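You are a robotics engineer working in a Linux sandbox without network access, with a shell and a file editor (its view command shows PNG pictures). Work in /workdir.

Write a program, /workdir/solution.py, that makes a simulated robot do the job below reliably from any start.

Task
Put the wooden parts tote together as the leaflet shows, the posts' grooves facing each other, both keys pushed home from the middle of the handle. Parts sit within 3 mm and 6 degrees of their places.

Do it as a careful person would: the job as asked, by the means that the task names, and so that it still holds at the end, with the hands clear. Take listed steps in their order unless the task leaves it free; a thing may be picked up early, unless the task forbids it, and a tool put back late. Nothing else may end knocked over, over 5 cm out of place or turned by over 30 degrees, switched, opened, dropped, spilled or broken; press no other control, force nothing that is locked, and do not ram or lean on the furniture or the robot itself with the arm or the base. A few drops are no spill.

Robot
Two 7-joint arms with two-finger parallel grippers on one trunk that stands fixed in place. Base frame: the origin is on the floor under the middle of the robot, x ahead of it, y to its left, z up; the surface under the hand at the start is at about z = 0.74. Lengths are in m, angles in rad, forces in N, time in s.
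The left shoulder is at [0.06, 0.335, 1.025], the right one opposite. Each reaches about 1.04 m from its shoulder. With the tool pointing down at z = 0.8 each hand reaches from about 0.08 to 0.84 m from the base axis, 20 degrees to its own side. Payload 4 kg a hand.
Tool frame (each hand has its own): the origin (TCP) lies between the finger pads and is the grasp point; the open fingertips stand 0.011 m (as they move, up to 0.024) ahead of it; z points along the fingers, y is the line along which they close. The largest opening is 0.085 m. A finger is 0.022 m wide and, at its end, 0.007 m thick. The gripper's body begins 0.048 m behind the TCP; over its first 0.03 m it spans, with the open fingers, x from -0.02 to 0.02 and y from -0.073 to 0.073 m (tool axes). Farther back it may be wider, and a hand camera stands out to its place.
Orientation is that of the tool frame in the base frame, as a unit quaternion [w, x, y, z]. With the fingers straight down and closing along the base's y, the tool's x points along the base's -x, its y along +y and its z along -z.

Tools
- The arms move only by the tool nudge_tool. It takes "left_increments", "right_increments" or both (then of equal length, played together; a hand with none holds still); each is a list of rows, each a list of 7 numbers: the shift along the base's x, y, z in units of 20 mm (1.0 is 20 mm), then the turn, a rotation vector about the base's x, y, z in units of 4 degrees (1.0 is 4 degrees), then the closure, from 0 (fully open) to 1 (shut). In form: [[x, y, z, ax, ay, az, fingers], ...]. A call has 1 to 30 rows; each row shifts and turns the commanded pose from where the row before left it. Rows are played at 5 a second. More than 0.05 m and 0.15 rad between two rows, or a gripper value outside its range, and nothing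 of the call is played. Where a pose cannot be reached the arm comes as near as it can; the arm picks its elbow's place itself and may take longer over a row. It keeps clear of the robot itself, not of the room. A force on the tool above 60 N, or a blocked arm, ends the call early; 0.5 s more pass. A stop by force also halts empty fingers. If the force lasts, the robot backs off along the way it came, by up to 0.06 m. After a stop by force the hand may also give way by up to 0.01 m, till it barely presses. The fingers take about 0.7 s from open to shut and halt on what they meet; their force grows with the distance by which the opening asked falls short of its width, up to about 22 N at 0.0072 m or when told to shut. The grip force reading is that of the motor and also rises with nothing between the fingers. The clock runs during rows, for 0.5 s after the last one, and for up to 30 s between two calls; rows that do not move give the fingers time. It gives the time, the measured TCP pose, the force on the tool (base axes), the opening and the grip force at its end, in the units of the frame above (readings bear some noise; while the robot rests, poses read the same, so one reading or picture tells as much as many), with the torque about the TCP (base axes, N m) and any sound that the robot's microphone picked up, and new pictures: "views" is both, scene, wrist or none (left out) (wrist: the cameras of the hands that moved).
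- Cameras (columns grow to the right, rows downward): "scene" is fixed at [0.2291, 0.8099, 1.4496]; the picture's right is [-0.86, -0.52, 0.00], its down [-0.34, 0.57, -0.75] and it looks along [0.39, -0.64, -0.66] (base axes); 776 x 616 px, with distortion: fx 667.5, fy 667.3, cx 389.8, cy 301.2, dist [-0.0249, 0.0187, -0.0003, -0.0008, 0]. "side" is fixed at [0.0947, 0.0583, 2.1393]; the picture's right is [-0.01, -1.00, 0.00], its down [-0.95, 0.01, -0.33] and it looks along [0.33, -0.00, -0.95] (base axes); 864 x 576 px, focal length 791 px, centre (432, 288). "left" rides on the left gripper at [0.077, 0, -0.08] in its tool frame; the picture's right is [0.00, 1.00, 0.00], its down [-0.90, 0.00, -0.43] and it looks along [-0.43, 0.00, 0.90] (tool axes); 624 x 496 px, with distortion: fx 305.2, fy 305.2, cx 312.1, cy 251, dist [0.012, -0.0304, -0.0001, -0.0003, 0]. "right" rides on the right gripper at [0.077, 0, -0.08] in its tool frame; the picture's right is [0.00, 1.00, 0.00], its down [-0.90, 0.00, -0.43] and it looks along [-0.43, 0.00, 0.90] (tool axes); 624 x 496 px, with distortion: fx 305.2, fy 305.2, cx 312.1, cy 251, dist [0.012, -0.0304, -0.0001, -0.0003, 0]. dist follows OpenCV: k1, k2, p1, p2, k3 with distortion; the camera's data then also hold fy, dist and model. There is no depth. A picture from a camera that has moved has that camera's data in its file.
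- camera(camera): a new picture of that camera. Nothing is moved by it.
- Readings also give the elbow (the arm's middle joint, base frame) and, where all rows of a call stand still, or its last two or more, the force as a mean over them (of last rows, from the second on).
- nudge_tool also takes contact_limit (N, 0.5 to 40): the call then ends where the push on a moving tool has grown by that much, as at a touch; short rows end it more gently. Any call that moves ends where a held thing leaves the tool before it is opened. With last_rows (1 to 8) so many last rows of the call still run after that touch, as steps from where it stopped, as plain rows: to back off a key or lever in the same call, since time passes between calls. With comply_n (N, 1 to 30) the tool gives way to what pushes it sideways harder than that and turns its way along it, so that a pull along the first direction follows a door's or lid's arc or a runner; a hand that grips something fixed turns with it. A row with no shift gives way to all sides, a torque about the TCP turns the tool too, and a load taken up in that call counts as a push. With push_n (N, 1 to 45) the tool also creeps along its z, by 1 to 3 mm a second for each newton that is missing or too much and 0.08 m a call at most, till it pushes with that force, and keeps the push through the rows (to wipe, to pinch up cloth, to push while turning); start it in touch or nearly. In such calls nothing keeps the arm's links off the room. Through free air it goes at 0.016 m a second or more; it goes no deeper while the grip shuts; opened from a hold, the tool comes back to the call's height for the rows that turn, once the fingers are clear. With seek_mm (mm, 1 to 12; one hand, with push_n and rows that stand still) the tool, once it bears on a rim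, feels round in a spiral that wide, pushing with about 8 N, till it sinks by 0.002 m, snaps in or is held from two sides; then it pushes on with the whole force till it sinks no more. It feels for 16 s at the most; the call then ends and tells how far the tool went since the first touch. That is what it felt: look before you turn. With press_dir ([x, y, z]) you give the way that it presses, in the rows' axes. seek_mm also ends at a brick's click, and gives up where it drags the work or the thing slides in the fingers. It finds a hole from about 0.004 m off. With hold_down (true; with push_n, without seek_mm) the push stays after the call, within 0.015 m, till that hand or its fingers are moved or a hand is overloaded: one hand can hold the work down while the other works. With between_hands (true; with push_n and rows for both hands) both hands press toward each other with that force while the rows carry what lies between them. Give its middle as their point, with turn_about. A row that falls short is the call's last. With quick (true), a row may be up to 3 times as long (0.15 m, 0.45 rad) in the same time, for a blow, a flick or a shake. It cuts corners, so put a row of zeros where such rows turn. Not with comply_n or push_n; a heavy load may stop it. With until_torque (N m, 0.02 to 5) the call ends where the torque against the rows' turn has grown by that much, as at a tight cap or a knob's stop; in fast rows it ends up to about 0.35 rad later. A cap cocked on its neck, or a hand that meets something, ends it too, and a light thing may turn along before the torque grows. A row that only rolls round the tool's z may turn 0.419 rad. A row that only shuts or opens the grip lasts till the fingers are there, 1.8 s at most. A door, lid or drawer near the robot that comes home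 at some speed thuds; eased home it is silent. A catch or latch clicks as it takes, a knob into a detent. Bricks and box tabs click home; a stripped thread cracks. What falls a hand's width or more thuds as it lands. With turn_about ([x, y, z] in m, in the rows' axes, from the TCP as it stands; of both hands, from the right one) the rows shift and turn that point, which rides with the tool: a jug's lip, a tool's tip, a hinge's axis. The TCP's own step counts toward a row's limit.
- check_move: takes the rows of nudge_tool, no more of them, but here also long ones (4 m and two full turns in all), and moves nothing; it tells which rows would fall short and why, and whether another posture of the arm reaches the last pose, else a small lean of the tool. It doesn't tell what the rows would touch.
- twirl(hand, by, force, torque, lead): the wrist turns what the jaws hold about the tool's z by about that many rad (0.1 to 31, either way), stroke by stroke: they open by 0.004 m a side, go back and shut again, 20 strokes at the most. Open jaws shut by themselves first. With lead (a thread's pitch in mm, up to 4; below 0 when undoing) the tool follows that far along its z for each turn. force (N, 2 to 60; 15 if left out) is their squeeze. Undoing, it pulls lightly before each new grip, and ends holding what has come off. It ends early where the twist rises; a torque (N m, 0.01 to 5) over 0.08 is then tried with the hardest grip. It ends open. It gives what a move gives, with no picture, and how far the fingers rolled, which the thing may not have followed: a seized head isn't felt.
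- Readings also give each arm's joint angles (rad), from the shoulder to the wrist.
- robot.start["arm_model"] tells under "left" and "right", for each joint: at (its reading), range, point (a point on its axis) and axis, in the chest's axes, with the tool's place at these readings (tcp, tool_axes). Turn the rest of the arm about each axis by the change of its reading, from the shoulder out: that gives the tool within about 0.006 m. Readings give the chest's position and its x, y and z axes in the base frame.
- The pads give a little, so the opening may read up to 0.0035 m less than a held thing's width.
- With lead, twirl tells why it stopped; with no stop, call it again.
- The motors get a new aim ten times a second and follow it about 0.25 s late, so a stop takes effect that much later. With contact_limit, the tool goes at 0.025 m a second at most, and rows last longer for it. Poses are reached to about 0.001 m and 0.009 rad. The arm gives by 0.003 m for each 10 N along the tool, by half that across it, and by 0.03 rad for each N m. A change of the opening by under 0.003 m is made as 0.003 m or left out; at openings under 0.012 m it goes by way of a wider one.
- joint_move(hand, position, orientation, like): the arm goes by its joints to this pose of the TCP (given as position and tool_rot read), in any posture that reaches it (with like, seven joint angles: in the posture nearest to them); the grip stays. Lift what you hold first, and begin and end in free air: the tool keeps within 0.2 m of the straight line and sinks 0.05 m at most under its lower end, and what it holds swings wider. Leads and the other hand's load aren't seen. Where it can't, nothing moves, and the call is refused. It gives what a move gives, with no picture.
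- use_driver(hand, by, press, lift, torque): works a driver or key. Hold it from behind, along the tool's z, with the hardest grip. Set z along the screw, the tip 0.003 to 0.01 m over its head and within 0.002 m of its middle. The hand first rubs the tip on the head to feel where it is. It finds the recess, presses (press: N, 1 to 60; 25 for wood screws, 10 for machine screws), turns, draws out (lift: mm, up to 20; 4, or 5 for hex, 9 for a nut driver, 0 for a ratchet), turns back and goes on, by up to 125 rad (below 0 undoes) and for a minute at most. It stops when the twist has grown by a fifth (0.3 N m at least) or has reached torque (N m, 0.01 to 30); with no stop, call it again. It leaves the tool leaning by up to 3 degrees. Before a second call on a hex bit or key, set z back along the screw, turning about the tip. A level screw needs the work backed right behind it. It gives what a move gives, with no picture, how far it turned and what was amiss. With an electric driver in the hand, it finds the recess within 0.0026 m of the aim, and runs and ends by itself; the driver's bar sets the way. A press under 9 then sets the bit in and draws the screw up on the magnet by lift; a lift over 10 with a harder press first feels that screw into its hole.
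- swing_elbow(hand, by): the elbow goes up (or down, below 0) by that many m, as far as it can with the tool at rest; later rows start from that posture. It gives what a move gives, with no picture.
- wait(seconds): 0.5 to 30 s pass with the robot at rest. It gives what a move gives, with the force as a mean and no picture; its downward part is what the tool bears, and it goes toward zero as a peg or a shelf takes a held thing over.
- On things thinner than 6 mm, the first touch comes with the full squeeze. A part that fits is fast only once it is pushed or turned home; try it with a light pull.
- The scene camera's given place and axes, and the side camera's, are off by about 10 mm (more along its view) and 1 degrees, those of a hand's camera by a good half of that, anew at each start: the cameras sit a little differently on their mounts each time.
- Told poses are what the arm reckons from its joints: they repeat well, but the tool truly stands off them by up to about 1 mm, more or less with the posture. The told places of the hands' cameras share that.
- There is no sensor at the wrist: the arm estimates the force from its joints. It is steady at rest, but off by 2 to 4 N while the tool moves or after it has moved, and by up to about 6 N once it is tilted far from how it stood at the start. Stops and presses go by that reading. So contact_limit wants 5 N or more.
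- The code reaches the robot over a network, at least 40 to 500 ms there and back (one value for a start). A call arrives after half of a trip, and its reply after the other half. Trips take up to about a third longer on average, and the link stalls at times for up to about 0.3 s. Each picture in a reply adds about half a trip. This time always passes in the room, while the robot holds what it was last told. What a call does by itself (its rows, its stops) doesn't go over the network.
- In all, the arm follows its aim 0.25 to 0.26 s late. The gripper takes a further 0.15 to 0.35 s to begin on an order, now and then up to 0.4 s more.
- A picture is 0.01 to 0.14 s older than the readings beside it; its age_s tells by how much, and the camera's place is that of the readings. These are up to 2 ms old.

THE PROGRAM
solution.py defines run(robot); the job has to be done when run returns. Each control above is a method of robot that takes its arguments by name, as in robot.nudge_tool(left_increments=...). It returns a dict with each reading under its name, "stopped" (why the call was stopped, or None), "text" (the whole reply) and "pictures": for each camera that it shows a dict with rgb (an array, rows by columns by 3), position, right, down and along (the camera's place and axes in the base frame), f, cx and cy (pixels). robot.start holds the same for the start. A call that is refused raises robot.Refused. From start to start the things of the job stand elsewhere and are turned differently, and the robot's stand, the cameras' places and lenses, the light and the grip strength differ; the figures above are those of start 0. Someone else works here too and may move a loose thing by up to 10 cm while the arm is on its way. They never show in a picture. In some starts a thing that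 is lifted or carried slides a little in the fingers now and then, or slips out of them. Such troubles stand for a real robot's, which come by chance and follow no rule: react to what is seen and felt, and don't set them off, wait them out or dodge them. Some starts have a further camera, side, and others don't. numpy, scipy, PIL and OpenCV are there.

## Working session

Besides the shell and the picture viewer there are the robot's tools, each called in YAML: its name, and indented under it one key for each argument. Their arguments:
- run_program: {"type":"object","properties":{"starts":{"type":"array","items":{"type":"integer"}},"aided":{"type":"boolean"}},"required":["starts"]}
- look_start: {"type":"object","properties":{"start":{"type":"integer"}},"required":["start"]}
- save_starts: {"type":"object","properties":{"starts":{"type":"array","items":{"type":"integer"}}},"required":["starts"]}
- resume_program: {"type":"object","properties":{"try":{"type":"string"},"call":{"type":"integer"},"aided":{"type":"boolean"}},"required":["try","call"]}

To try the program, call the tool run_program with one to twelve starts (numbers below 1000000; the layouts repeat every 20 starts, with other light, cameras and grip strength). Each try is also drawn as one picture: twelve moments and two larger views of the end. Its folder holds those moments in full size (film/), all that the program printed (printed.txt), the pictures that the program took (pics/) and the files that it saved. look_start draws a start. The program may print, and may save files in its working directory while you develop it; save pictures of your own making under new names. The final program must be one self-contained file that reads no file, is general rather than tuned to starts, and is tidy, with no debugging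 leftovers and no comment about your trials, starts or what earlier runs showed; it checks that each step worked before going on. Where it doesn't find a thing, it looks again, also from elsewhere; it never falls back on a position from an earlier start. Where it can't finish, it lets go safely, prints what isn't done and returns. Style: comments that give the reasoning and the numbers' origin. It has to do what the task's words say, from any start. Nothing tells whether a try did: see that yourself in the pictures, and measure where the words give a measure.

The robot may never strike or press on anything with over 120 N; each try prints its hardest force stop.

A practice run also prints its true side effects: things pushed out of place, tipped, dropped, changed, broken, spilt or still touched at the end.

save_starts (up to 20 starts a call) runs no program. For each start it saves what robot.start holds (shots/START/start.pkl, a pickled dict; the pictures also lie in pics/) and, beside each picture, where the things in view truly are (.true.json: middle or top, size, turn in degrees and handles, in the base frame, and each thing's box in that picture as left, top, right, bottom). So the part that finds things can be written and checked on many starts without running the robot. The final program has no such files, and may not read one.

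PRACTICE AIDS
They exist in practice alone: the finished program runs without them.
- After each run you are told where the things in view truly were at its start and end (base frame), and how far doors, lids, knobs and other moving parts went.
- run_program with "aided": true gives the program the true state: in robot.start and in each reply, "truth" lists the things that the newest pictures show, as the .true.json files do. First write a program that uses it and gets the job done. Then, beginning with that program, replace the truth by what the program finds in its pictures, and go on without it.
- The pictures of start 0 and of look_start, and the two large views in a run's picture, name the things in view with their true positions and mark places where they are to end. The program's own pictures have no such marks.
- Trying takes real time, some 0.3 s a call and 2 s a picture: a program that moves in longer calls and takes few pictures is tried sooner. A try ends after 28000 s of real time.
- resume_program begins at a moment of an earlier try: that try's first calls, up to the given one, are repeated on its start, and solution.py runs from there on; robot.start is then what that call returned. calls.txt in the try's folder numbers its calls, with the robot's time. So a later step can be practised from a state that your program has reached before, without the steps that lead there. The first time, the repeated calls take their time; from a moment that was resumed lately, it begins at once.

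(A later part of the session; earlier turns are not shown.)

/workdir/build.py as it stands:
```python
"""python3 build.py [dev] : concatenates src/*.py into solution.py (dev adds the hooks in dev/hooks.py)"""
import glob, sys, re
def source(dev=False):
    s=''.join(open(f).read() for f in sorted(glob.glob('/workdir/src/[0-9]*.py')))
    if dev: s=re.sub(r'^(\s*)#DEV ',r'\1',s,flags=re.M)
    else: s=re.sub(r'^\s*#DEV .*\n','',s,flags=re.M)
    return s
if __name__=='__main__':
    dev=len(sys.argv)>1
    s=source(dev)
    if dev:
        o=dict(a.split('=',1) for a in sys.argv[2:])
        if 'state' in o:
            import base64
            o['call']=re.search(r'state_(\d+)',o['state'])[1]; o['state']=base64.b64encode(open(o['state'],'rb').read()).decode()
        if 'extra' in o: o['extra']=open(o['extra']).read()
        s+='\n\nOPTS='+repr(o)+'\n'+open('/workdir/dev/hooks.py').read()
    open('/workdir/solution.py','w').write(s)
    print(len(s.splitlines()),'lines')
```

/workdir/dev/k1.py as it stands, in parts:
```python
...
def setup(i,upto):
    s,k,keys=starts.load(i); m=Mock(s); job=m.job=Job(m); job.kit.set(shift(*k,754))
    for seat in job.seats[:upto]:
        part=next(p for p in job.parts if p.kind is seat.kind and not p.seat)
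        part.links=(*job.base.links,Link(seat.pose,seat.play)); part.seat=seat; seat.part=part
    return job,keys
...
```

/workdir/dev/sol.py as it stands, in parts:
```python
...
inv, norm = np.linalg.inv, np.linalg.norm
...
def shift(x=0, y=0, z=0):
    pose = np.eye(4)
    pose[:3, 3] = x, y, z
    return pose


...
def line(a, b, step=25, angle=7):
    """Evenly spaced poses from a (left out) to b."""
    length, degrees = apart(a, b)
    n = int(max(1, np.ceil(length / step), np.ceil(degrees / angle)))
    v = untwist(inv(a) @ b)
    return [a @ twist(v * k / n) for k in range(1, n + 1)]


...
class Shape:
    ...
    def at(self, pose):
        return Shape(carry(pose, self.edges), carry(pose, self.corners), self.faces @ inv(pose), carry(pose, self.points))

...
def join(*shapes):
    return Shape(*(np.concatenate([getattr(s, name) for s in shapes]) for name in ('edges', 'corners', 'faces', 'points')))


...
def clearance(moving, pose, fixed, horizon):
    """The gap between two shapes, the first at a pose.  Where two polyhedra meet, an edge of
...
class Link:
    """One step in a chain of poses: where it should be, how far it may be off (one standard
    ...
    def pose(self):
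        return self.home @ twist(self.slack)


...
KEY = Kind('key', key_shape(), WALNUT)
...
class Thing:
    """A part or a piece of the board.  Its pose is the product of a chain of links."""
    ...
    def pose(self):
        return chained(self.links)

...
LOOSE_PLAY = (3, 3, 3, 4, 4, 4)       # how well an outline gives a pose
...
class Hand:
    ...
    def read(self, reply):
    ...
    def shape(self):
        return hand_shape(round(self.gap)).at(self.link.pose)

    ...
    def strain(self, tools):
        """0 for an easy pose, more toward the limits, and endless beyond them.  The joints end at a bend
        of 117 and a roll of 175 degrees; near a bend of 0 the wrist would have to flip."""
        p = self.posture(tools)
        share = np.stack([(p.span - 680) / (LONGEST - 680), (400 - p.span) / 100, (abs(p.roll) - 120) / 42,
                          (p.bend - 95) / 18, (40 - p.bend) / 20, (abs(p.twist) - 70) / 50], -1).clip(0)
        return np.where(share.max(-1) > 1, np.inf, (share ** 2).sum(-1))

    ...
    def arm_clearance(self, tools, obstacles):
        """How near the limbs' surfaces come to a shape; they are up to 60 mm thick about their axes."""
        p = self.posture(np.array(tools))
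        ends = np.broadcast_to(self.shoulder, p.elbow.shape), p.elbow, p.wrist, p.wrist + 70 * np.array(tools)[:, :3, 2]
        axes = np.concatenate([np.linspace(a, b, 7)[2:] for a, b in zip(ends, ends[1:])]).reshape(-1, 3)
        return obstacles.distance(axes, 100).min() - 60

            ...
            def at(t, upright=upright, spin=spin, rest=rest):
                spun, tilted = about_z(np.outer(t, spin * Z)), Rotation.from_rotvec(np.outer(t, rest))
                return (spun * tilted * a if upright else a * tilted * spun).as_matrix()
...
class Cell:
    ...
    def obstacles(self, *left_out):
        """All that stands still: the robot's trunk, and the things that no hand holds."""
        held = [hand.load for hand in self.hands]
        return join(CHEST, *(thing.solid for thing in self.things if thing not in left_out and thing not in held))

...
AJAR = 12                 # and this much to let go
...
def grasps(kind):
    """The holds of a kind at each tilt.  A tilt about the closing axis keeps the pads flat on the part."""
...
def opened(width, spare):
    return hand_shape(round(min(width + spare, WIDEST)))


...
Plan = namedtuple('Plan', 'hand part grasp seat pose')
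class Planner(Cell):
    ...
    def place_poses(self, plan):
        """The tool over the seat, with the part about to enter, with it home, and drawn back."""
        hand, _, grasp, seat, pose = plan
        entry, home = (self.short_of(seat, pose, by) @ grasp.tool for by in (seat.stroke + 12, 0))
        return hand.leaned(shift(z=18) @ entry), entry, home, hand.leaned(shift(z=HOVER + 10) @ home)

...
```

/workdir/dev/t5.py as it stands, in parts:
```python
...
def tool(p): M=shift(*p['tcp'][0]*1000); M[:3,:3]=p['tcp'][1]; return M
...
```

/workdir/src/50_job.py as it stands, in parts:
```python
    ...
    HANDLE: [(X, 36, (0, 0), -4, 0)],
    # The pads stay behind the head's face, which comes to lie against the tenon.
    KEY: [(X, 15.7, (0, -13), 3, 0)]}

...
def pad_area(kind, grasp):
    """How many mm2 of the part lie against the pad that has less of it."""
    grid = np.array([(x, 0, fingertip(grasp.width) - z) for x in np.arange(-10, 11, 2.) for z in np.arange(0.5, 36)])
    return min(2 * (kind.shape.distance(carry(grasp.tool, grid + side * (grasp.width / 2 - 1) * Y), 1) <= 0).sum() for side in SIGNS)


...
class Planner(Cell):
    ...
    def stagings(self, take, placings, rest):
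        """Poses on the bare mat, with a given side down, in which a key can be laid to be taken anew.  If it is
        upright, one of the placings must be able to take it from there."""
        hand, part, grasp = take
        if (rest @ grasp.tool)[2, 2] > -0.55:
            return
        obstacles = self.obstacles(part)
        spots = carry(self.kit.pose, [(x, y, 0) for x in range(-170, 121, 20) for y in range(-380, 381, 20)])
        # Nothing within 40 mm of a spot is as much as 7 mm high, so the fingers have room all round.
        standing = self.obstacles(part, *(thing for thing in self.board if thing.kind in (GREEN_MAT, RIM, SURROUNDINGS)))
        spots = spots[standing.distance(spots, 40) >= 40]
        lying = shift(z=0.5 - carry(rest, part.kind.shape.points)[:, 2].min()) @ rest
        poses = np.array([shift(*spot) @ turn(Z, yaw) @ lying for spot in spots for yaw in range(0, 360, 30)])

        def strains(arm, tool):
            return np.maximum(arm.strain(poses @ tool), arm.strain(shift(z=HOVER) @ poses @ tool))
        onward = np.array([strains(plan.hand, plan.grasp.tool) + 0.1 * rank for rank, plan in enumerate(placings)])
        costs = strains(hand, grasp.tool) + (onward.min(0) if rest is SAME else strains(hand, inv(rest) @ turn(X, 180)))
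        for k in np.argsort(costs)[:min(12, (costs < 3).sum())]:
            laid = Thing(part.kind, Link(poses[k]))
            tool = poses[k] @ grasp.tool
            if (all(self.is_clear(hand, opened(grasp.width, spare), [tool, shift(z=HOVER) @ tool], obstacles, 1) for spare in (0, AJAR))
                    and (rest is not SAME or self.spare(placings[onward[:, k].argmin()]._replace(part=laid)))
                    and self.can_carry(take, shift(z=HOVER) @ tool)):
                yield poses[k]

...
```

```bash
cd /workdir/dev; cat > k3.py <<'E'
import sys; a=sys.argv[1:]; sys.argv=['x']
from k1 import *
for i in map(int,a):
  job,keys=setup(i,15)
  part=Thing(KEY,job.kit,Link(shift(0,500,0),LOOSE_PLAY)); job.parts.append(part)
  print(i,job.kit.pose[:3,3])
  for seat in job.seats[15:]:
    for hand in job.hands:
      out=[]
      for g in grasps(KEY):
        plan=Plan(hand,part,g,seat,seat.pose)
        pp=job.place_poses(plan); st=hand.strain(np.array(pp))
        above, entry, home, away=pp
        others, seated = job.obstacles(part), part.kind.shape.at(home @ inv(g.tool))
        c1=min(clearance(opened(g.width,0),t,others,10) for t in line(above,entry,8)+line(entry,home,8))
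        c2=min(clearance(opened(g.width,AJAR),t,join(others,seated),10) for t in [home]+line(home,away,8))
        if st.max()<np.inf: out.append(f'{np.degrees(np.arcsin(g.tool[1,2])):.0f}/{g.tool[0,1]:.0f}: s{st.max():.1f} c{c1:.1f},{c2:.1f} a{hand.arm_clearance(list(pp),others):.0f}')
      print('  ',seat.pose[1,3],hand.name,out)
E
python3 k3.py 10 14 8 4
```

```text
10 [615. -30. 754.]
   102.1 left ['0/1: s0.0 c2.0,3.4 a40', '12/1: s0.7 c-0.3,2.8 a39', '-12/1: s0.0 c1.3,3.6 a40', '-24/1: s0.0 c0.6,3.6 a40', '-35/1: s0.0 c-0.3,3.3 a40', '-45/1: s0.0 c-0.9,3.1 a40', '0/-1: s0.0 c2.0,3.4 a40', '-12/-1: s0.0 c1.3,3.6 a40', '12/-1: s0.7 c-0.3,2.8 a39', '-24/-1: s0.0 c0.6,3.6 a40', '-35/-1: s0.0 c-0.3,3.3 a40', '-45/-1: s0.0 c-0.9,3.1 a40']
   102.1 right ['0/1: s0.8 c2.0,3.4 a34', '12/1: s0.2 c-0.3,2.8 a40', '24/1: s0.0 c-1.9,3.1 a40', '35/1: s0.0 c-2.0,2.8 a40', '45/1: s0.0 c-1.5,2.8 a40', '0/-1: s0.8 c2.0,3.4 a34', '12/-1: s0.2 c-0.3,2.8 a40', '24/-1: s0.0 c-1.9,3.1 a40', '35/-1: s0.0 c-2.0,2.8 a40', '45/-1: s0.0 c-1.5,2.8 a40']
   -102.1 left ['12/1: s0.8 c-0.3,2.7 a37', '24/1: s0.1 c-1.9,3.1 a40', '35/1: s0.0 c-2.0,2.8 a40', '45/1: s0.0 c-1.5,2.8 a40', '12/-1: s0.8 c-0.3,2.7 a37', '24/-1: s0.1 c-1.9,3.1 a40', '35/-1: s0.0 c-2.0,2.8 a40', '45/-1: s0.0 c-1.5,2.8 a40']
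   -102.1 right ['0/1: s0.0 c2.0,3.4 a40', '12/1: s0.0 c-0.3,2.8 a40', '-12/1: s0.0 c1.3,3.6 a40', '24/1: s0.7 c-1.9,3.1 a38', '-24/1: s0.0 c0.6,3.6 a40', '-35/1: s0.0 c-0.3,3.3 a40', '-45/1: s0.0 c-0.9,3.1 a40', '0/-1: s0.0 c2.0,3.4 a40', '-12/-1: s0.0 c1.3,3.6 a40', '12/-1: s0.0 c-0.3,2.8 a40', '-24/-1: s0.0 c0.6,3.6 a40', '24/-1: s0.7 c-1.9,3.1 a38', '-35/-1: s0.0 c-0.3,3.3 a40', '-45/-1: s0.0 c-0.9,3.1 a40']
14 [515.  20. 754.]
   102.1 left ['0/1: s0.0 c2.0,3.4 a40', '12/1: s0.0 c-0.3,2.8 a40', '-12/1: s0.0 c1.3,3.6 a40', '24/1: s0.1 c-1.9,3.1 a40', '-24/1: s0.0 c0.6,3.6 a40', '35/1: s0.3 c-2.0,2.8 a40', '-35/1: s0.0 c-0.3,3.3 a40', '45/1: s1.0 c-1.5,2.8 a37', '-45/1: s0.0 c-0.9,3.1 a40', '0/-1: s0.0 c2.0,3.4 a40', '-12/-1: s0.0 c1.3,3.6 a40', '12/-1: s0.0 c-0.3,2.8 a40', '-24/-1: s0.0 c0.6,3.6 a40', '24/-1: s0.0 c-1.9,3.1 a40', '-35/-1: s0.0 c-0.3,3.3 a40', '35/-1: s0.2 c-2.0,2.8 a40', '-45/-1: s0.0 c-0.9,3.1 a40', '45/-1: s0.9 c-1.5,2.8 a37']
   102.1 right ['0/1: s0.1 c2.0,3.4 a40', '12/1: s0.0 c-0.3,2.8 a40', '-12/1: s1.2 c1.3,3.6 a33', '24/1: s0.0 c-1.9,3.1 a40', '35/1: s0.0 c-2.0,2.8 a40', '45/1: s0.0 c-1.5,2.8 a40', '0/-1: s0.2 c2.0,3.4 a40', '-12/-1: s1.4 c1.3,3.6 a33', '12/-1: s0.0 c-0.3,2.8 a40', '24/-1: s0.0 c-1.9,3.1 a40', '35/-1: s0.0 c-2.0,2.8 a40', '45/-1: s0.0 c-1.5,2.8 a40']
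   -102.1 left ['0/1: s0.0 c2.0,3.4 a40', '12/1: s0.0 c-0.3,2.8 a40', '-12/1: s0.7 c1.3,3.6 a40', '24/1: s0.0 c-1.9,3.1 a40', '35/1: s0.0 c-2.0,2.8 a40', '45/1: s0.0 c-1.5,2.8 a40', '0/-1: s0.1 c2.0,3.4 a40', '-12/-1: s0.9 c1.3,3.6 a40', '12/-1: s0.0 c-0.3,2.8 a40', '24/-1: s0.0 c-1.9,3.1 a40', '35/-1: s0.0 c-2.0,2.8 a40', '45/-1: s0.0 c-1.5,2.8 a40']
   -102.1 right ['0/1: s0.0 c2.0,3.4 a40', '12/1: s0.1 c-0.3,2.8 a40', '-12/1: s0.0 c1.3,3.6 a40', '24/1: s0.1 c-1.9,3.1 a40', '-24/1: s0.0 c0.6,3.6 a40', '35/1: s0.8 c-2.0,2.8 a40', '-35/1: s0.0 c-0.3,3.3 a40', '-45/1: s0.0 c-0.9,3.1 a40', '0/-1: s0.0 c2.0,3.4 a40', '-12/-1: s0.0 c1.3,3.6 a40', '12/-1: s0.0 c-0.3,2.8 a40', '-24/-1: s0.0 c0.6,3.6 a40', '24/-1: s0.0 c-1.9,3.1 a40', '-35/-1: s0.0 c-0.3,3.3 a40', '35/-1: s0.7 c-2.0,2.8 a40', '-45/-1: s0.0 c-0.9,3.1 a40']
8 [665.  20. 754.]
   102.1 left ['0/1: s0.3 c2.0,3.4 a40', '12/1: s1.1 c-0.3,2.7 a28', '-12/1: s0.0 c1.3,3.6 a40', '-24/1: s0.0 c0.6,3.6 a40', '-35/1: s0.0 c-0.3,3.3 a40', '-45/1: s0.0 c-0.9,3.1 a40', '0/-1: s0.3 c2.0,3.4 a40', '-12/-1: s0.0 c1.3,3.6 a40', '12/-1: s1.1 c-0.3,2.7 a28', '-24/-1: s0.0 c0.6,3.6 a40', '-35/-1: s0.0 c-0.3,3.3 a40', '-45/-1: s0.0 c-0.9,3.1 a40']
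   102.1 right ['24/1: s0.8 c-1.9,3.1 a35', '35/1: s0.1 c-2.0,2.8 a40', '45/1: s0.0 c-1.5,2.8 a40', '24/-1: s0.8 c-1.9,3.1 a35', '35/-1: s0.1 c-2.0,2.8 a40', '45/-1: s0.0 c-1.5,2.8 a40']
   -102.1 left ['12/1: s1.0 c-0.3,2.6 a25', '24/1: s0.5 c-1.9,3.1 a40', '35/1: s0.0 c-2.0,2.8 a40', '45/1: s0.0 c-1.5,2.8 a40', '12/-1: s1.0 c-0.3,2.6 a25', '24/-1: s0.5 c-1.9,3.1 a40', '35/-1: s0.0 c-2.0,2.8 a40', '45/-1: s0.0 c-1.5,2.8 a40']
   -102.1 right ['0/1: s0.7 c2.0,3.4 a37', '-12/1: s0.1 c1.3,3.6 a40', '-24/1: s0.0 c0.6,3.6 a40', '-35/1: s0.0 c-0.3,3.3 a40', '-45/1: s0.0 c-0.9,3.1 a40', '0/-1: s0.7 c2.0,3.4 a37', '-12/-1: s0.1 c1.3,3.6 a40', '-24/-1: s0.0 c0.6,3.6 a40', '-35/-1: s0.0 c-0.3,3.3 a40', '-45/-1: s0.0 c-0.9,3.1 a40']
4 [465. -30. 754.]
   102.1 left ['0/1: s0.0 c2.0,3.4 a40', '12/1: s0.1 c-0.3,2.8 a40', '-12/1: s0.0 c1.3,3.6 a40', '24/1: s0.2 c-1.9,3.1 a40', '-24/1: s0.0 c0.6,3.6 a40', '35/1: s0.6 c-2.0,2.8 a40', '-35/1: s0.0 c-0.3,3.3 a40', '-45/1: s0.0 c-0.9,3.1 a40', '0/-1: s0.0 c2.0,3.4 a40', '-12/-1: s0.0 c1.3,3.6 a40', '12/-1: s0.0 c-0.3,2.8 a40', '-24/-1: s0.0 c0.6,3.6 a40', '24/-1: s0.0 c-1.9,3.1 a40', '-35/-1: s0.0 c-0.3,3.3 a40', '35/-1: s0.4 c-2.0,2.8 a40', '-45/-1: s0.0 c-0.9,3.1 a40']
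   102.1 right ['0/1: s0.0 c2.0,3.4 a40', '12/1: s0.0 c-0.3,2.8 a40', '-12/1: s0.0 c1.3,3.6 a40', '24/1: s0.0 c-1.9,3.1 a40', '35/1: s0.0 c-2.0,2.8 a40', '45/1: s0.0 c-1.5,2.8 a40', '0/-1: s0.1 c2.0,3.4 a40', '-12/-1: s0.2 c1.3,3.6 a40', '12/-1: s0.0 c-0.3,2.8 a40', '24/-1: s0.0 c-1.9,3.1 a40', '35/-1: s0.0 c-2.0,2.8 a40', '45/-1: s0.0 c-1.5,2.8 a40']
   -102.1 left ['0/1: s0.0 c2.0,3.4 a40', '12/1: s0.0 c-0.3,2.8 a40', '-12/1: s1.1 c1.3,3.6 a40', '24/1: s0.0 c-1.9,3.1 a40', '35/1: s0.0 c-2.0,2.8 a40', '45/1: s0.0 c-1.5,2.8 a40', '0/-1: s0.2 c2.0,3.4 a40', '-12/-1: s1.3 c1.3,3.6 a40', '12/-1: s0.1 c-0.3,2.8 a40', '24/-1: s0.0 c-1.9,3.1 a40', '35/-1: s0.0 c-2.0,2.8 a40', '45/-1: s0.0 c-1.5,2.8 a40']
   -102.1 right ['0/1: s0.0 c2.0,3.4 a40', '12/1: s0.1 c-0.3,2.8 a40', '-12/1: s0.0 c1.3,3.6 a40', '24/1: s0.2 c-1.9,3.1 a40', '-24/1: s0.0 c0.6,3.6 a40', '35/1: s0.2 c-2.0,2.8 a40', '-35/1: s0.0 c-0.3,3.3 a40', '45/1: s0.7 c-1.5,2.8 a40', '-45/1: s0.0 c-0.9,3.1 a40', '0/-1: s0.0 c2.0,3.4 a40', '-12/-1: s0.0 c1.3,3.6 a40', '12/-1: s0.0 c-0.3,2.8 a40', '-24/-1: s0.0 c0.6,3.6 a40', '24/-1: s0.0 c-1.9,3.1 a40', '-35/-1: s0.0 c-0.3,3.3 a40', '35/-1: s0.0 c-2.0,2.8 a40', '-45/-1: s0.0 c-0.9,3.1 a40', '45/-1: s0.4 c-1.5,2.8 a40']
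```

```bash
cd /workdir; python3 - <<'E'
import re
p='src/50_job.py'; s=open(p).read()
s=s.replace("""    # The pads stay behind the head's face, which comes to lie against the tenon.
    KEY: [(X, 15.7, (0, -13), 3, 0)]}""","""    # The pads stay behind the head's face, which comes to lie against the tenon; the more so, the more they are tilted.
    KEY: [(X, 15.7, (0, -13.3 - back), 3, back / 4) for back in (0, 1.5, 4.2)]}""")
s=s.replace("for x in range(-170, 121, 20)","for x in range(-150, 111, 20)")
open(p,'w').write(s)
E
python3 build.py dev; cd dev; cat > k4.py <<'E'
import sys; sys.argv=['x']
from k1 import *
print([(round(np.degrees(np.arcsin(g.tool[1,2]))),int(pad_area(KEY,g))) for g in grasps(KEY) if g.tool[0,1]>0])
E
python3 k4.py; (timeout 550 python3 k1.py 10 14 8 11 13 > /tmp/a.txt &  timeout 550 python3 k1.py 17 19 4 0 > /tmp/b.txt; wait); cat /tmp/a.txt /tmp/b.txt
```

```text
2002 lines
[(0, 130), (12, 112), (-12, 108), (24, 92), (-24, 92), (35, 82), (-35, 74), (45, 82), (-45, 64), (0, 104), (12, 96), (-12, 90), (24, 82), (-24, 76), (35, 68), (-35, 58), (45, 64), (-45, 48), (0, 78), (12, 68), (-12, 60), (24, 56), (-24, 40), (35, 44), (-35, 28), (45, 36), (-45, 24)]
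10 [615. -30.] [ -29. -315.    8.] 0.0 0 ['direct right 0 1s', 'direct right 0 0s']
10 [615. -30.] [-163. -432.   -6.] 121.0 0 ['direct right 12 1s', 'direct right 0 1s']
14 [515.  20.] [-176. -261.    8.] 14.0 0 ['direct right -12 10s', 'direct right -24 1s']
14 [515.  20.] [-180. -377.    8.] 27.0 0 ['direct right -12 1s', 'direct right -24 1s']
8 [665.  20.] [ -29. -315.    8.] 0.0 0 ['right w15.7 lay [-130. -120.] up [0. 0. 1.] 2s', 'direct right -12 1s']
8 [665.  20.] [-171. -420.    3.] 139.0 31 ['right w15.7 lay [-150. -120.] up [0. 0. 1.] 2s', 'direct right -12 1s']
11 [565. -30.] [ -67. -301.    8.] 56.0 0 ['direct right 0 1s', 'direct right 0 1s']
11 [565. -30.] [ -77. -419.   -6.] 4.0 0 ['right w12.6 lay [-130. -120.] up [0. 0. 1.] 2s', 'right w12.6 lay [-150.  140.] up [0. 0. 1.] 2s']
13 [465.  20.] [ -50. -304.    8.] 161.0 0 ['direct right 0 1s', 'direct right 0 1s']
13 [465.  20.] [ -88. -436.   -6.] -41.0 0 ['right w7.6 lay [-150. -120.] up [0. 0. 1.] 3s', 'right w7.6 lay [ -70. -280.] up [0. 0. 1.] 3s']
17 [465.  20.] [ -29. -315.    8.] 0.0 0 ['direct right 0 1s', 'direct right -12 1s']
17 [465.  20.] [-110. -430.   -6.] 171.0 0 ['direct right 12 1s', 'direct right 12 1s']
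19 [515.  70.] [-174. -304.    8.] 145.0 0 ['right w7.6 lay [-130. -120.] up [0. 0. 1.] 12s', 'right w7.6 lay [ -70. -280.] up [0. 0. 1.] 13s']
19 [515.  70.] [-120. -417.   -1.] 28.0 90 ['right w12.6 lay [-150.  160.] up [-1.  0.  0.] 3s', 'right w12.6 lay [-150.  160.] up [-1.  0.  0.] 3s']
4 [465. -30.] [ -29. -315.    8.] 0.0 0 ['direct right -12 1s', 'direct right -12 1s']
4 [465. -30.] [ -36. -378.    8.] 29.0 0 ['direct right -12 0s', 'direct right -12 1s']
0 [615. 120.] [ -28. -351.    8.] 36.0 0 ['right w15.7 lay [-130. -120.] up [0. 0. 1.] 2s', 'direct right -12 1s']
0 [615. 120.] [-122. -439.   -6.] 36.0 0 ['right w15.7 lay [-150. -120.] up [0. 0. 1.] 2s', 'direct right -12 0s']
```

run_program:
  starts: [1]

```text
start 1: the program ran to its end; ended at 2059 s after 764 calls; force stops 0; side effects: none; picture: runs/010_start1/film.png
truly, at the start (base frame, m): grooved post middle [0.485, -0.17, 0.807], turned -90.0 degrees; grooved post middle [0.485, -0.23, 0.807], turned 0.0 degrees; grooved post middle [0.485, -0.29, 0.807], turned -90.0 degrees; grooved post middle [0.485, -0.35, 0.807], turned -180.0 degrees; long divider middle [0.715, 0.305, 0.787], turned -90.0 degrees; tall end panel middle [0.715, -0.185, 0.839], turned -90.0 degrees; side panel middle [0.66, 0.305, 0.793], turned -90.0 degrees; top rail middle [0.535, 0.305, 0.766], turned -90.0 degrees; handle key middle [0.54, -0.251, 0.762], turned -70.0 degrees; tall end panel middle [0.715, -0.325, 0.839], turned -90.0 degrees; side panel middle [0.605, 0.305, 0.793], turned -90.0 degrees; top rail middle [0.475, 0.305, 0.766], turned -90.0 degrees; handle key middle [0.586, -0.355, 0.762], turned 0.0 degrees; short divider middle [0.65, -0.185, 0.784], turned -90.0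 degrees; short divider middle [0.65, -0.325, 0.784], turned -90.0 degrees; short divider middle [0.585, -0.185, 0.784], turned -90.0 degrees
truly, at the end (base frame, m): grooved post middle [0.555, -0.085, 0.811], turned 0.0 degrees; grooved post middle [0.555, 0.125, 0.811], turned -90.0 degrees; grooved post middle [0.675, 0.126, 0.811], turned -180.0 degrees; grooved post middle [0.675, -0.084, 0.811], turned 90.0 degrees; long divider middle [0.615, 0.02, 0.799], turned -90.0 degrees; tall end panel middle [0.615, 0.126, 0.857], turned -180.0 degrees; side panel middle [0.66, 0.305, 0.793], turned -90.0 degrees; top rail middle [0.535, 0.305, 0.766], turned -90.0 degrees; handle key middle [0.54, -0.251, 0.762], turned -70.0 degrees; tall end panel middle [0.786, -0.055, 0.782], turned 40.0 degrees; side panel middle [0.605, 0.305, 0.793], turned -90.0 degrees; top rail middle [0.475, 0.305, 0.766], turned -90.0 degrees; handle key middle [0.586, -0.355, 0.762], turned 0.0 degrees; short divider middle [0.65, -0.185, 0.784], turned -90.0 degrees; short divider middle [0.65, -0.325, 0.784], turned -90.0 degrees; short divider middle [0.585, -0.185, 0.784], turned -90.0 degrees
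Setback: the end panel slipped out of the fingers.
Setback: no end panel was found on the table.
Setback: no end panel was found on the table.
Setback: no end panel was found on the table.
Setback: no end panel was found on the table.
Setback: no end panel was found on the table.
Setback: no end panel was found on the table.
Setback: no end panel was found on the table.
Setback: no end panel was found on the table.
Setback: no end panel was found on the table.
Stopped: a end panel could not be set in.
Not set in: end panel, side panel, side panel, short divider, short divider, short divider, top rail, top rail, handle, key, key
```

```bash
cd /workdir/runs/010_start1; ls; grep -v '   play' log.txt | cut -c1-220 | sed -n 1,150p
```

```text
calls.txt
film
film.png
fits.pkl
log.txt
pics
printed.txt
solution.py
state_100.pkl
state_125.pkl
state_153.pkl
state_179.pkl
state_186.pkl
state_22.pkl
state_248.pkl
state_312.pkl
state_380.pkl
state_444.pkl
state_49.pkl
state_508.pkl
state_570.pkl
state_634.pkl
state_697.pkl
state_75.pkl
state_760.pkl
   1    2.7    raised elbow right 23 swivel -13
  22   65.6 view 731 807 [-8.476  5.047  4.652  0.007 -0.004  0.01 ]
  22   65.6 view 887 995 [ 3.319 -2.368  0.288  0.007 -0.002  0.011]
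  22   65.6 view 851 946 [ -3.171 -14.627   3.016   0.009  -0.004   0.01 ]
  22   65.6 view 613 718 [-13.871 -10.558   6.569   0.009  -0.005   0.01 ]
  22   65.6 view 627 647 [ 13.217  -4.057 -10.481   0.001   0.006   0.001]
  22   65.6 view 911 982 [ 4.296 -8.468  0.518  0.004  0.005  0.002]
  22   65.6 view 638 671 [-5.434 -3.218 -3.176  0.002  0.005  0.001]
  22   65.6 view 906 934 [ 7.082  9.323 -7.729  0.002  0.005  0.002]
  22   65.6 kit [614.846  20.042 753.711  -0.001  -0.      0.001] ('left', array([-3.49,  2.75,  6.58]), array([-0.22, -0.64,  0.29])) ('right', array([-0.54, -0.38, -7.85]), array([ 0.3 , -0.13, -0.  ]))
  22   65.6 arm slack [[-0.25 -0.07 -0.34 -0.05 -0.   -0.04]
 [-0.12 -0.13  0.05 -0.06  0.06  0.04]
 [ 0.11  0.11  0.01  0.03 -0.    0.01]
 [ 0.22  0.07  0.32  0.09 -0.06  0.01]
 [ 0.09 -0.25  0.01 -0.07  0.02  0.01]
 [-0.19  0.03  0.19  0.04 -0.07  0.02]
 [-0.11 -0.   -0.46 -0.01  0.03 -0.05]
 [ 0.24  0.22  0.21  0.04  0.03  0.02]]
  22   65.6   grooves [ 42.  46. -55.  -4.] 3
  22   65.6   grooves [ 46.  18.  -3. -22.] 0
  22   65.6   grooves [21. 31. -7. -4.] 3
  22   65.6   grooves [  0.   4. -16. -11.] 2
  22   65.6 PLAN post [ 60. 105.] right from [-130. -310.] tool z [-0.41  0.   -0.91] y [0. 1. 0.] at [ 5.  0. 92.]
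  25   78.9   pick look [-0.44  0.04 -0.  ] [ 0.01  0.16 -0.02] arm [-0.5  -0.24 -0.07]
  25   78.9   grooves [ 25.  35. -10.  -8.] 0
  25   78.9    borne out 35 44 across 21 27
  30   95.0   watch 8 doubt [0.21, 0.32] [-124.  221.  173.]
  33  106.1    raised elbow left 26 swivel 10
  35  106.1    slide [ 0. -1.] -0.0 10
  35  106.1    borne out 97 109 across 82 88
  35  106.1   observe 0.88 moved [-0.4  0.2 -0.1] [-0.3 -0.  -0.1] base [-0.27 -0.05]
  38  109.1    slide [-1.  1.] -0.0 2
  38  109.1    borne out 91 106 across 76 85
  38  109.1   observe 0.85 moved [-0.6 -0.1  0.8] [-0.   0.1 -0.1] base [-0.32  0.02]
  39  111.8    poise [[0.76, -0.32, 0.47], [0.72, -0.29, 0.49]]
  40  113.4    poise [[0.56, -0.22, -0.43], [0.52, -0.19, -0.41]]
  41  114.8    poise [[-0.44, -0.32, -0.73], [-0.48, -0.29, -0.71]]
  42  116.9   pushed to 4 [[-0.14, -0.23, -0.23], [-0.18, -0.19, -0.21]] [ 1.8 -0.6  0.3] False
  43  118.9   pushed to 16.5 [[-0.54, -0.33, -0.63], [-0.58, -0.29, -0.61]] [ 1.9 -1.8  3. ] False
  45  118.9    slide [0. 0.] 0.0 0
  45  118.9    borne out 70 75 across 57 61
  45  118.9   observe 0.93 moved [ 0.2 -0.  -0.2] [-0.   0.1  0.1] base [-0.22  0.05]
  45  118.9   seen [[-0.49, -0.23, -0.48], [-0.56, -0.17, -0.4]]
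  49  123.2    borne out 104 110 across 89 93
  49  123.2   SITS 0.94 0.79 0.33 [-0.61  0.25 -0.66] [ 0.15  0.21 -0.2 ]
  49  123.2 PLAN post [  60. -105.] right from [-130. -370.] tool z [ 0.  0. -1.] y [-1.  0.  0.] at [ 0.  0. 90.]
  51  127.6    raised elbow right 9 swivel -16
  53  132.9   pick look [-0.18 -0.62 -0.02] [ 0.01 -0.07  0.06] arm [-0.13  0.11 -0.01]
  53  132.9   grooves [  4.   4. -20. -30.] 0
  53  132.9    borne out 43 50 across 31 38
  58  147.1   watch 11 doubt [0.15, 0.23] [-186.    3.   64.]
  60  156.1    raised elbow left 23 swivel 13
  62  156.1    slide [-1.  0.] -0.8 3
  62  156.1    borne out 93 99 across 88 94
  62  156.1   observe 0.92 moved [-0.2  0.1 -0.4] [-0.1 -0.2 -0.1] base [-0.08  0.03]
  65  159.1    slide [0. 0.] 0.0 0
  65  159.1    borne out 89 97 across 85 92
  65  159.1   observe 0.91 moved [-0.  -0.   0.1] [-0.   0.   0.2] base [-0.12  0.05]
  66  161.8    poise [[-0.46, 0.23, 0.29], [-0.46, 0.22, 0.21]]
  67  163.3    poise [[-0.36, 0.23, -0.21], [-0.36, 0.22, -0.29]]
  68  165.6   pushed to 4 [[-0.06, -0.25, -0.53], [-0.05, -0.25, -0.57]] [-0.9 -2.7 -0.1] False
  69  167.6   pushed to 16.5 [[0.24, -0.15, 0.07], [0.25, -0.15, 0.03]] [-0.4 -2.3  2.9] False
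  71  167.6    slide [0. 0.] 0.0 0
  71  167.6    borne out 67 70 across 64 67
  71  167.6   observe 0.94 moved [0. 0. 0.] [-0.   0.2 -0.2] base [0.08 0.03]
  71  167.6   seen [[0.17, -0.16, -0.43], [0.21, -0.2, -0.38]]
  75  172.1    borne out 85 89 across 70 72
  75  172.1   SITS 0.95 0.85 0.52 [ 0.2  -0.68 -0.78] [-0.48  0.05  0.2 ]
  75  172.1 PLAN post [-60. 105.] right from [-130. -250.] tool z [ 0.    0.21 -0.98] y [1. 0. 0.] at [ 0. -2. 92.]
  79  185.4   pick look [-0.03  0.21 -0.01] [ 0.01  0.09 -0.12] arm [-0.09  0.23  0.06]
  79  185.4   grooves [ 50.  23.  -7. -22.] 0
  79  185.4    borne out 47 58 across 33 43
  84  200.4   watch 8 doubt [0.17, 0.22] [129. 217. 173.]
  86  208.8    raised elbow left 16 swivel 12
  88  208.8    slide [ 0. -1.] -0.8 20
  88  208.8    borne out 102 121 across 95 112
  88  208.8   observe 0.83 moved [-0.2  0.1 -0.9] [-0.  -0.6  0.3] base [0.14 0.01]
  91  211.9    slide [0. 0.] 0.0 0
  91  211.9    borne out 92 116 across 88 107
  91  211.9   observe 0.79 moved [-0.6  0.2  1. ] [ 0.   0.6 -0. ] base [0.1  0.05]
  92  214.7    poise [[-0.17, 0.23, 0.49], [-0.26, 0.32, 0.5]]
  93  217.1   pushed to 4 [[-0.28, -0.07, -0.01], [-0.36, 0.02, 0.0]] [ 1.   0.6 -0.8] False
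  94  219.1   pushed to 16.5 [[-0.3, 0.22, -1.0], [-0.21, 0.13, -1.01]] [ 0.7 -2.4  2.5] False
  96  219.1    slide [0. 0.] 0.0 0
  96  219.1    borne out 72 83 across 69 78
  96  219.1   observe 0.87 moved [ 0.1 -0.  -0.2] [-0.  -0.1  0. ] base [0.15 0.02]
  96  219.1   seen [[-0.18, 0.13, -0.74], [-0.09, 0.04, -0.71]]
 100  223.2    borne out 115 123 across 96 104
 100  223.2   SITS 0.93 0.51 0.78 [-0.19 -0.17 -0.46] [ 0.01  0.07 -0.78]
 100  223.2 PLAN post [ -60. -105.] right from [-130. -190.] tool z [ 0.  0. -1.] y [1. 0. 0.] at [ 0.  0. 90.]
 103  229.9   pick look [ 0.19 -0.18 -0.  ] [ 0.01 -0.11  0.06] arm [-0.28 -0.15  0.2 ]
 103  229.9   grooves [ 46.  67. -59.  -4.] 0
 103  229.9    borne out 60 64 across 46 49
 108  243.6   watch 8 doubt [0.17, 0.22] [-253.    3.  173.]
 112  254.2    slide [-1.  2.] -0.0 10
 112  254.2    borne out 87 97 across 81 89
 112  254.2   observe 0.88 moved [-0.5  0.1  1. ] [0.  0.2 0.1] base [ 0.15 -0.02]
 115  257.2    slide [0. 0.] 0.8 3
 115  257.2    borne out 80 96 across 75 89
 115  257.2   observe 0.83 moved [ 0.1 -0.1  0. ] [-0.2  0.1 -0.1] base [ 0.1 -0.1]
 116  260.1    poise [[0.08, 0.4, 0.12], [0.16, 0.33, -0.02]]
 117  261.6    poise [[0.08, 0.4, 0.62], [0.16, 0.33, 0.48]]
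 118  263.9   pushed to 4 [[0.11, -0.1, -0.07], [0.0, 0.01, -0.02]] [-1.6  0.2 -0.4] False
 119  266.0   pushed to 16.5 [[0.08, -0.17, -0.17], [-0.03, -0.05, -0.12]] [-0.1 -0.9  4.7] False
 121  266.0    slide [0. 0.] 0.0 0
 121  266.0    borne out 59 67 across 58 64
 121  266.0   observe 0.88 moved [-0.3 -0.   0.5] [-0.   0.4  0.1] base [ 0.05 -0.07]
 121  266.0   seen [[0.06, 0.14, -0.87], [-0.02, 0.23, -0.98]]
 125  270.3    borne out 87 98 across 71 79
 125  270.3   SITS 0.88 0.73 0.21 [ 0.12 -0.07 -0.71] [ 0.1  -0.19 -0.01]
 125  270.3 PLAN long divider [0. 0.] left from [100. 285.] tool z [ 0.  0. -1.] y [1. 0. 0.] at [ 0.  0. 62.]
 129  286.2    raised elbow left 18 swivel 15
 130  286.2   pick look [-0.44 -0.02  0.04] [0.02 0.24 0.01] arm [-0.06 -0.31  0.16]
 130  286.2    borne out 153 157 across 47 51
 137  306.5   watch 9 doubt [0.16, 0.39] [-218.    1.   81.]
 140  312.3    slide [0. 0.] 0.0 0
 140  312.3    borne out 207 224 across 71 80
 140  312.3   observe 0.92 moved [ 0.5 -0.  -0.3] [-0.1 -0.1 -0.1] base [0.16 0.01]
 143  315.4    slide [ 0. -1.] -0.0 3
 143  315.4    borne out 177 187 across 75 83
 143  315.4   observe 0.94 moved [ 0.  -0.  -0.1] [ 0.1 -0.  -0. ] base [0.13 0.02]
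 144  318.2    poise [[-0.43, 0.37, 0.32], [0.06, 0.37, -0.03]]
 145  319.7    poise [[-0.43, -0.13, 0.52], [0.06, -0.13, 0.17]]
 146  322.0   pushed to 4 [[0.79, -0.32, -0.21], [-0.54, -0.32, -0.3]] [-0.5  0.9 -0.8] False
 147  323.9   pushed to 9.0 [[0.79, -0.32, 1.29], [-0.54, -0.32, 1.2]] [-0.2  0.9  0.1] True
 149  323.9    slide [0. 1.] -0.0 4
 149  323.9    borne out 161 174 across 70 77
 149  323.9   observe 0.92 moved [-0.  -0.   0.1] [ 0.1 -0.  -0.1] base [0.14 0.04]
 149  323.9   seen [[0.37, -0.41, 0.66], [-0.35, -0.41, 0.78]]
 153  328.2    borne out 227 253 across 111 123
 153  328.2   SITS 0.89 0.8 0.24 [ 0.09 -0.42  0.7 ] [-0.05 -0.14 -0.19]
 153  328.2 PLAN end panel [  0. 105.] right from [ 100. -205.] tool z [ 0.    0.41 -0.91] y [1. 0. 0.] at [  0.  -5. 167.]
 157  345.0   pick look [-0.02  0.05  0.01] [-0.02  0.02 -0.09] arm [-0.09 -0.08  0.  ]
 157  345.0    borne out 47 49 across 26 27
 163  360.8   watch 10 doubt [0.19, 0.39] [ -3. 123. 153.]
 166  365.6    slide [1. 0.] -0.0 35
 166  365.6    borne out 118 139 across 75 92
 166  365.6   observe 0.84 moved [0.3 0.2 0.9] [-0.   0.2 -0.1] base [0.25 0.07]
 169  368.4    slide [0. 0.] 0.0 0
 169  368.4    borne out 120 141 across 76 96
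 169  368.4   observe 0.84 moved [-0.   0.   0.1] [-0.   0.  -0.1] base [0.19 0.03]
 170  371.4    poise [[-0.2, 0.47, -0.22], [0.1, 0.47, -0.31]]
 171  372.8    poise [[-0.1, -0.03, -0.02], [0.2, -0.03, -0.11]]
 172  375.1   pushed to 4 [[0.49, -0.03, -0.22], [-0.32, -0.03, -0.31]] [ 0.3 -2.7  2. ] False
 173  381.6   pushed to 82.5 [[-0.5, 0.14, 0.11], [-0.42, 0.14, -0.03]] [ 0.8 -1.1  5.2] False
 175  381.6    slide [0. 0.] 0.0 0
 175  381.6    borne out 61 69 across 27 32
 175  381.6   observe 0.88 moved [-0.1 -0.  -0.2] [-0.   0.1  0.1] base [0.1  0.09]
 175  381.6   seen [[-0.08, 0.22, 0.0], [-0.06, 0.22, -0.21]]
 179  385.9    borne out 98 110 across 40 49
```

View /workdir/runs/010_start1/film.png

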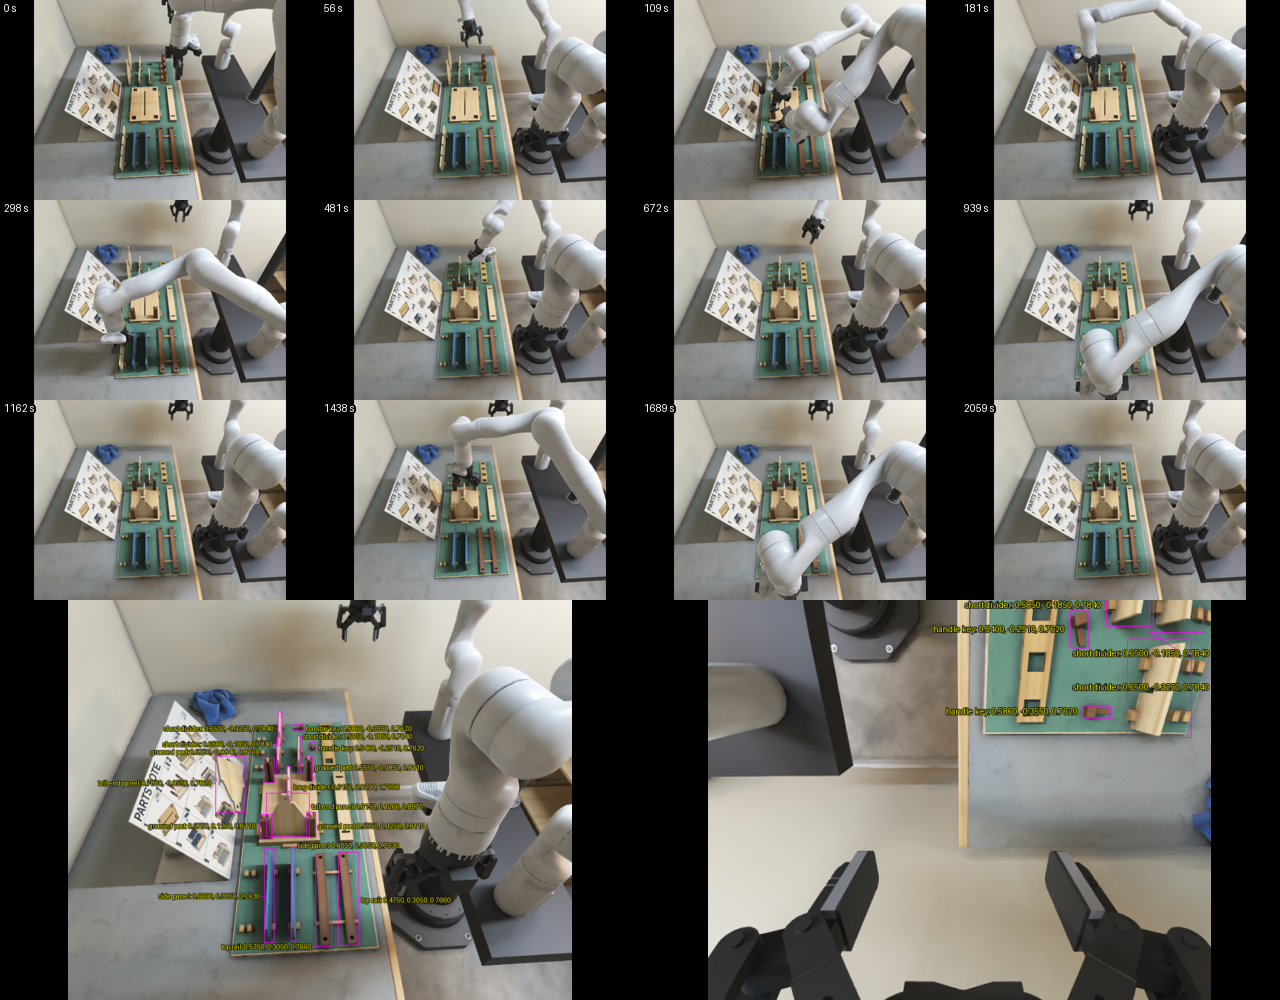

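```bash
cd /workdir/runs/010_start1; awk '$1>=179 && $1<=215' log.txt | cut -c1-260; grep -n -E '^ *(18[0-6]) ' calls.txt | cut -c1-300; tail -2 log.txt; ls pics | sed -n 40,70p | tr '\n' ' '
```

```text
 179  385.9    borne out 98 110 across 40 49
 179  385.9   SITS 0.88 0.49 0.26 [-0.57  0.41 -0.13] [0.25 0.07 0.02]
 179  385.9 PLAN end panel [   0. -105.] right from [ 100. -345.] tool z [ 0.  0. -1.] y [1. 0. 0.] at [  0.   0. 164.]
 180  388.9    play right 1  err [-0.1 -0.1  0. ] 0.04 F [ 1.1 -3.   1.2] gap 26.0 swivel -10 roll 47 
 181  393.8    play right 20  err [ 0.  -0.1 -0.4] 0.29 F [-1.2 -0.9  0.4] gap 26.0 swivel 14 roll -84 
 182  393.8   pick look [ 0.06  0.05 -0.  ] [-0.02 -0.01  0.19] arm [-0.18 -0.28 -0.05]
 182  393.8    borne out 62 63 across 47 48
 183  397.4    play right 9 {'contact_limit': 8} err [-0.3 -0.7 -0.6] 0.25 F [-1.6 -1.   0.5] gap 26.0 swivel 13 roll -84 
 184  399.1    play right 1  err [-0.1 -0.3  0.1] 0.09 F [-1.6 -1.1  0.7] gap 6.0 swivel 14 roll -84 
 185  400.9    play right 5 {'contact_limit': 20} err [ 0.1 -0.   0.8] 0.0 F [-1.  -0.7  0.6] gap 6.0 swivel 14 roll -84 
 186  404.2 SOUND ['heard: thud']
 186  404.2 TEXT time_s: 404.2
 186  404.2    play right 20  err [  50.9 -123.4   -0.1] 46.13 F [ 1.2  0.7 -1.6] gap 0.0 swivel 8 roll -31 stopped in row 12 (right hand): the held thing left the tool; the commanded pose is now the measured one
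 186  404.2 TROUBLE the end panel slipped out of the fingers
 187  405.2    play left 1 {'contact_limit': 20} err [-0.   1.2 -0.2] 0.22 F [-2.4 -0.5 -3.2] gap 84.8 swivel -16 roll 125 
 188  406.3    play right 1 {'contact_limit': 20} err [0. 0. 0.] 0.0 F [ 0.8  1.  -1.5] gap 0.0 swivel 8 roll -31 
 189  410.4    play left 16  err [0.7 0.3 0.3] 0.16 F [-0.9 -0.5 -0.6] gap 84.8 swivel -1 roll 107 
 190  412.4    play right 1  err [-0.1  0.   0. ] 0.0 F [ 0.9  0.4 -1.5] gap 85.2 swivel 8 roll -31 
 191  415.0    play right 8  err [-0.2  0.6 -0.4] 0.11 F [-0.6 -0.5 -0.5] gap 85.2 swivel 9 roll -42 
 192  415.0   patches end panel []
 193  418.8    play right 9  err [0.1 0.5 0.6] 0.11 F [-0.2 -0.7  0.6] gap 85.2 swivel 7 roll -48 
 194  418.8   patches end panel []
 195  423.4    play right 13  err [-0.5 -0.1  0.1] 0.2 F [-0.9 -0.4 -0.6] gap 85.2 swivel 2 roll -100 
 196  428.6    play left 21  err [ 0.8  1.  -0.1] 0.36 F [-1.   2.2 -1.3] gap 84.8 swivel -12 roll 50 
 197  428.6   patches end panel []
 198  434.8    play left 21  err [-0.2  1.2  0. ] 0.0 F [-1.4  0.1 -0.4] gap 84.8 swivel -1 roll 108 
 199  438.4    play right 13  err [ 0.3 -0.3 -0.4] 0.3 F [-0.9 -1.2  0.3] gap 85.2 swivel 8 roll -98 
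 200  438.4   patches end panel []
 201  443.0    play right 13  err [-0.3 -0.8  0. ] 0.18 F [-1.5  0.7 -0.4] gap 85.2 swivel 2 roll -100 
 202  446.5    play left 13  err [ 0.6  0.9 -0.2] 0.25 F [-1.   1.4 -1.3] gap 84.8 swivel -5 roll 83 
 203  446.5   patches end panel []
 204  450.7    play left 10  err [0.1 1.1 0.6] 0.25 F [-0.9  0.5 -1. ] gap 84.8 swivel -5 roll 104 
 205  450.7   patches end panel []
 206  455.0    play left 12  err [-0.3  0.5 -0.1] 0.23 F [0.2 0.5 1.8] gap 84.8 swivel -1 roll 107 
 207  459.4    play right 17  err [ 0.4 -0.5  0.2] 0.13 F [-1.6 -0.5 -0.3] gap 85.2 swivel 14 roll -69 
 209  466.6    play right 29  err [-0.5 -0.8 -0.4] 0.09 F [ 2.   0.5 -1.3] gap 85.2 swivel -1 roll 71 
 211  470.7    play right 13  err [-0.4 -0.1 -0.3] 0.22 F [-1.6 -2.9  0. ] gap 85.2 swivel -1 roll 40 
 212  470.7   patches end panel []
 213  475.0    play right 9  err [-0.7 -0.2 -1. ] 0.22 F [-0.5  0.2 -0.9] gap 85.2 swivel 0 roll 30 
 215  481.4    play right 25  err [0.6 0.3 0.6] 0.27 F [-1.9 -2.6  0.3] gap 85.2 swivel 14 roll -58 
180:180 388.9 s nudge_tool
181:181 393.8 s nudge_tool
182:182 394.2 s camera
183:183 397.4 s nudge_tool
184:184 399.1 s nudge_tool
185:185 400.9 s nudge_tool
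186:186 404.2 s nudge_tool
 764 2059.1    play left 16  err [-1.5 -0.6 -0.3] 0.16 F [ 0.6 -1.6 -1.8] gap 84.8 swivel -3 roll 106 
 764 2059.1 END real 1639 cpu 159
064_right.png 065_left.json 065_left.png 070_right.json 070_right.png 080_right.json 080_right.png 081_left.json 081_left.png 083_right.json 083_right.png 084_left.json 084_left.png 090_right.json 090_right.png 091_left.json 091_left.png 095_right.json 095_right.png 096_left.json 096_left.png 101_right.json 101_right.png 111_right.json 111_right.png 112_left.json 112_left.png 114_right.json 114_right.png 115_left.json 115_left.png 
```

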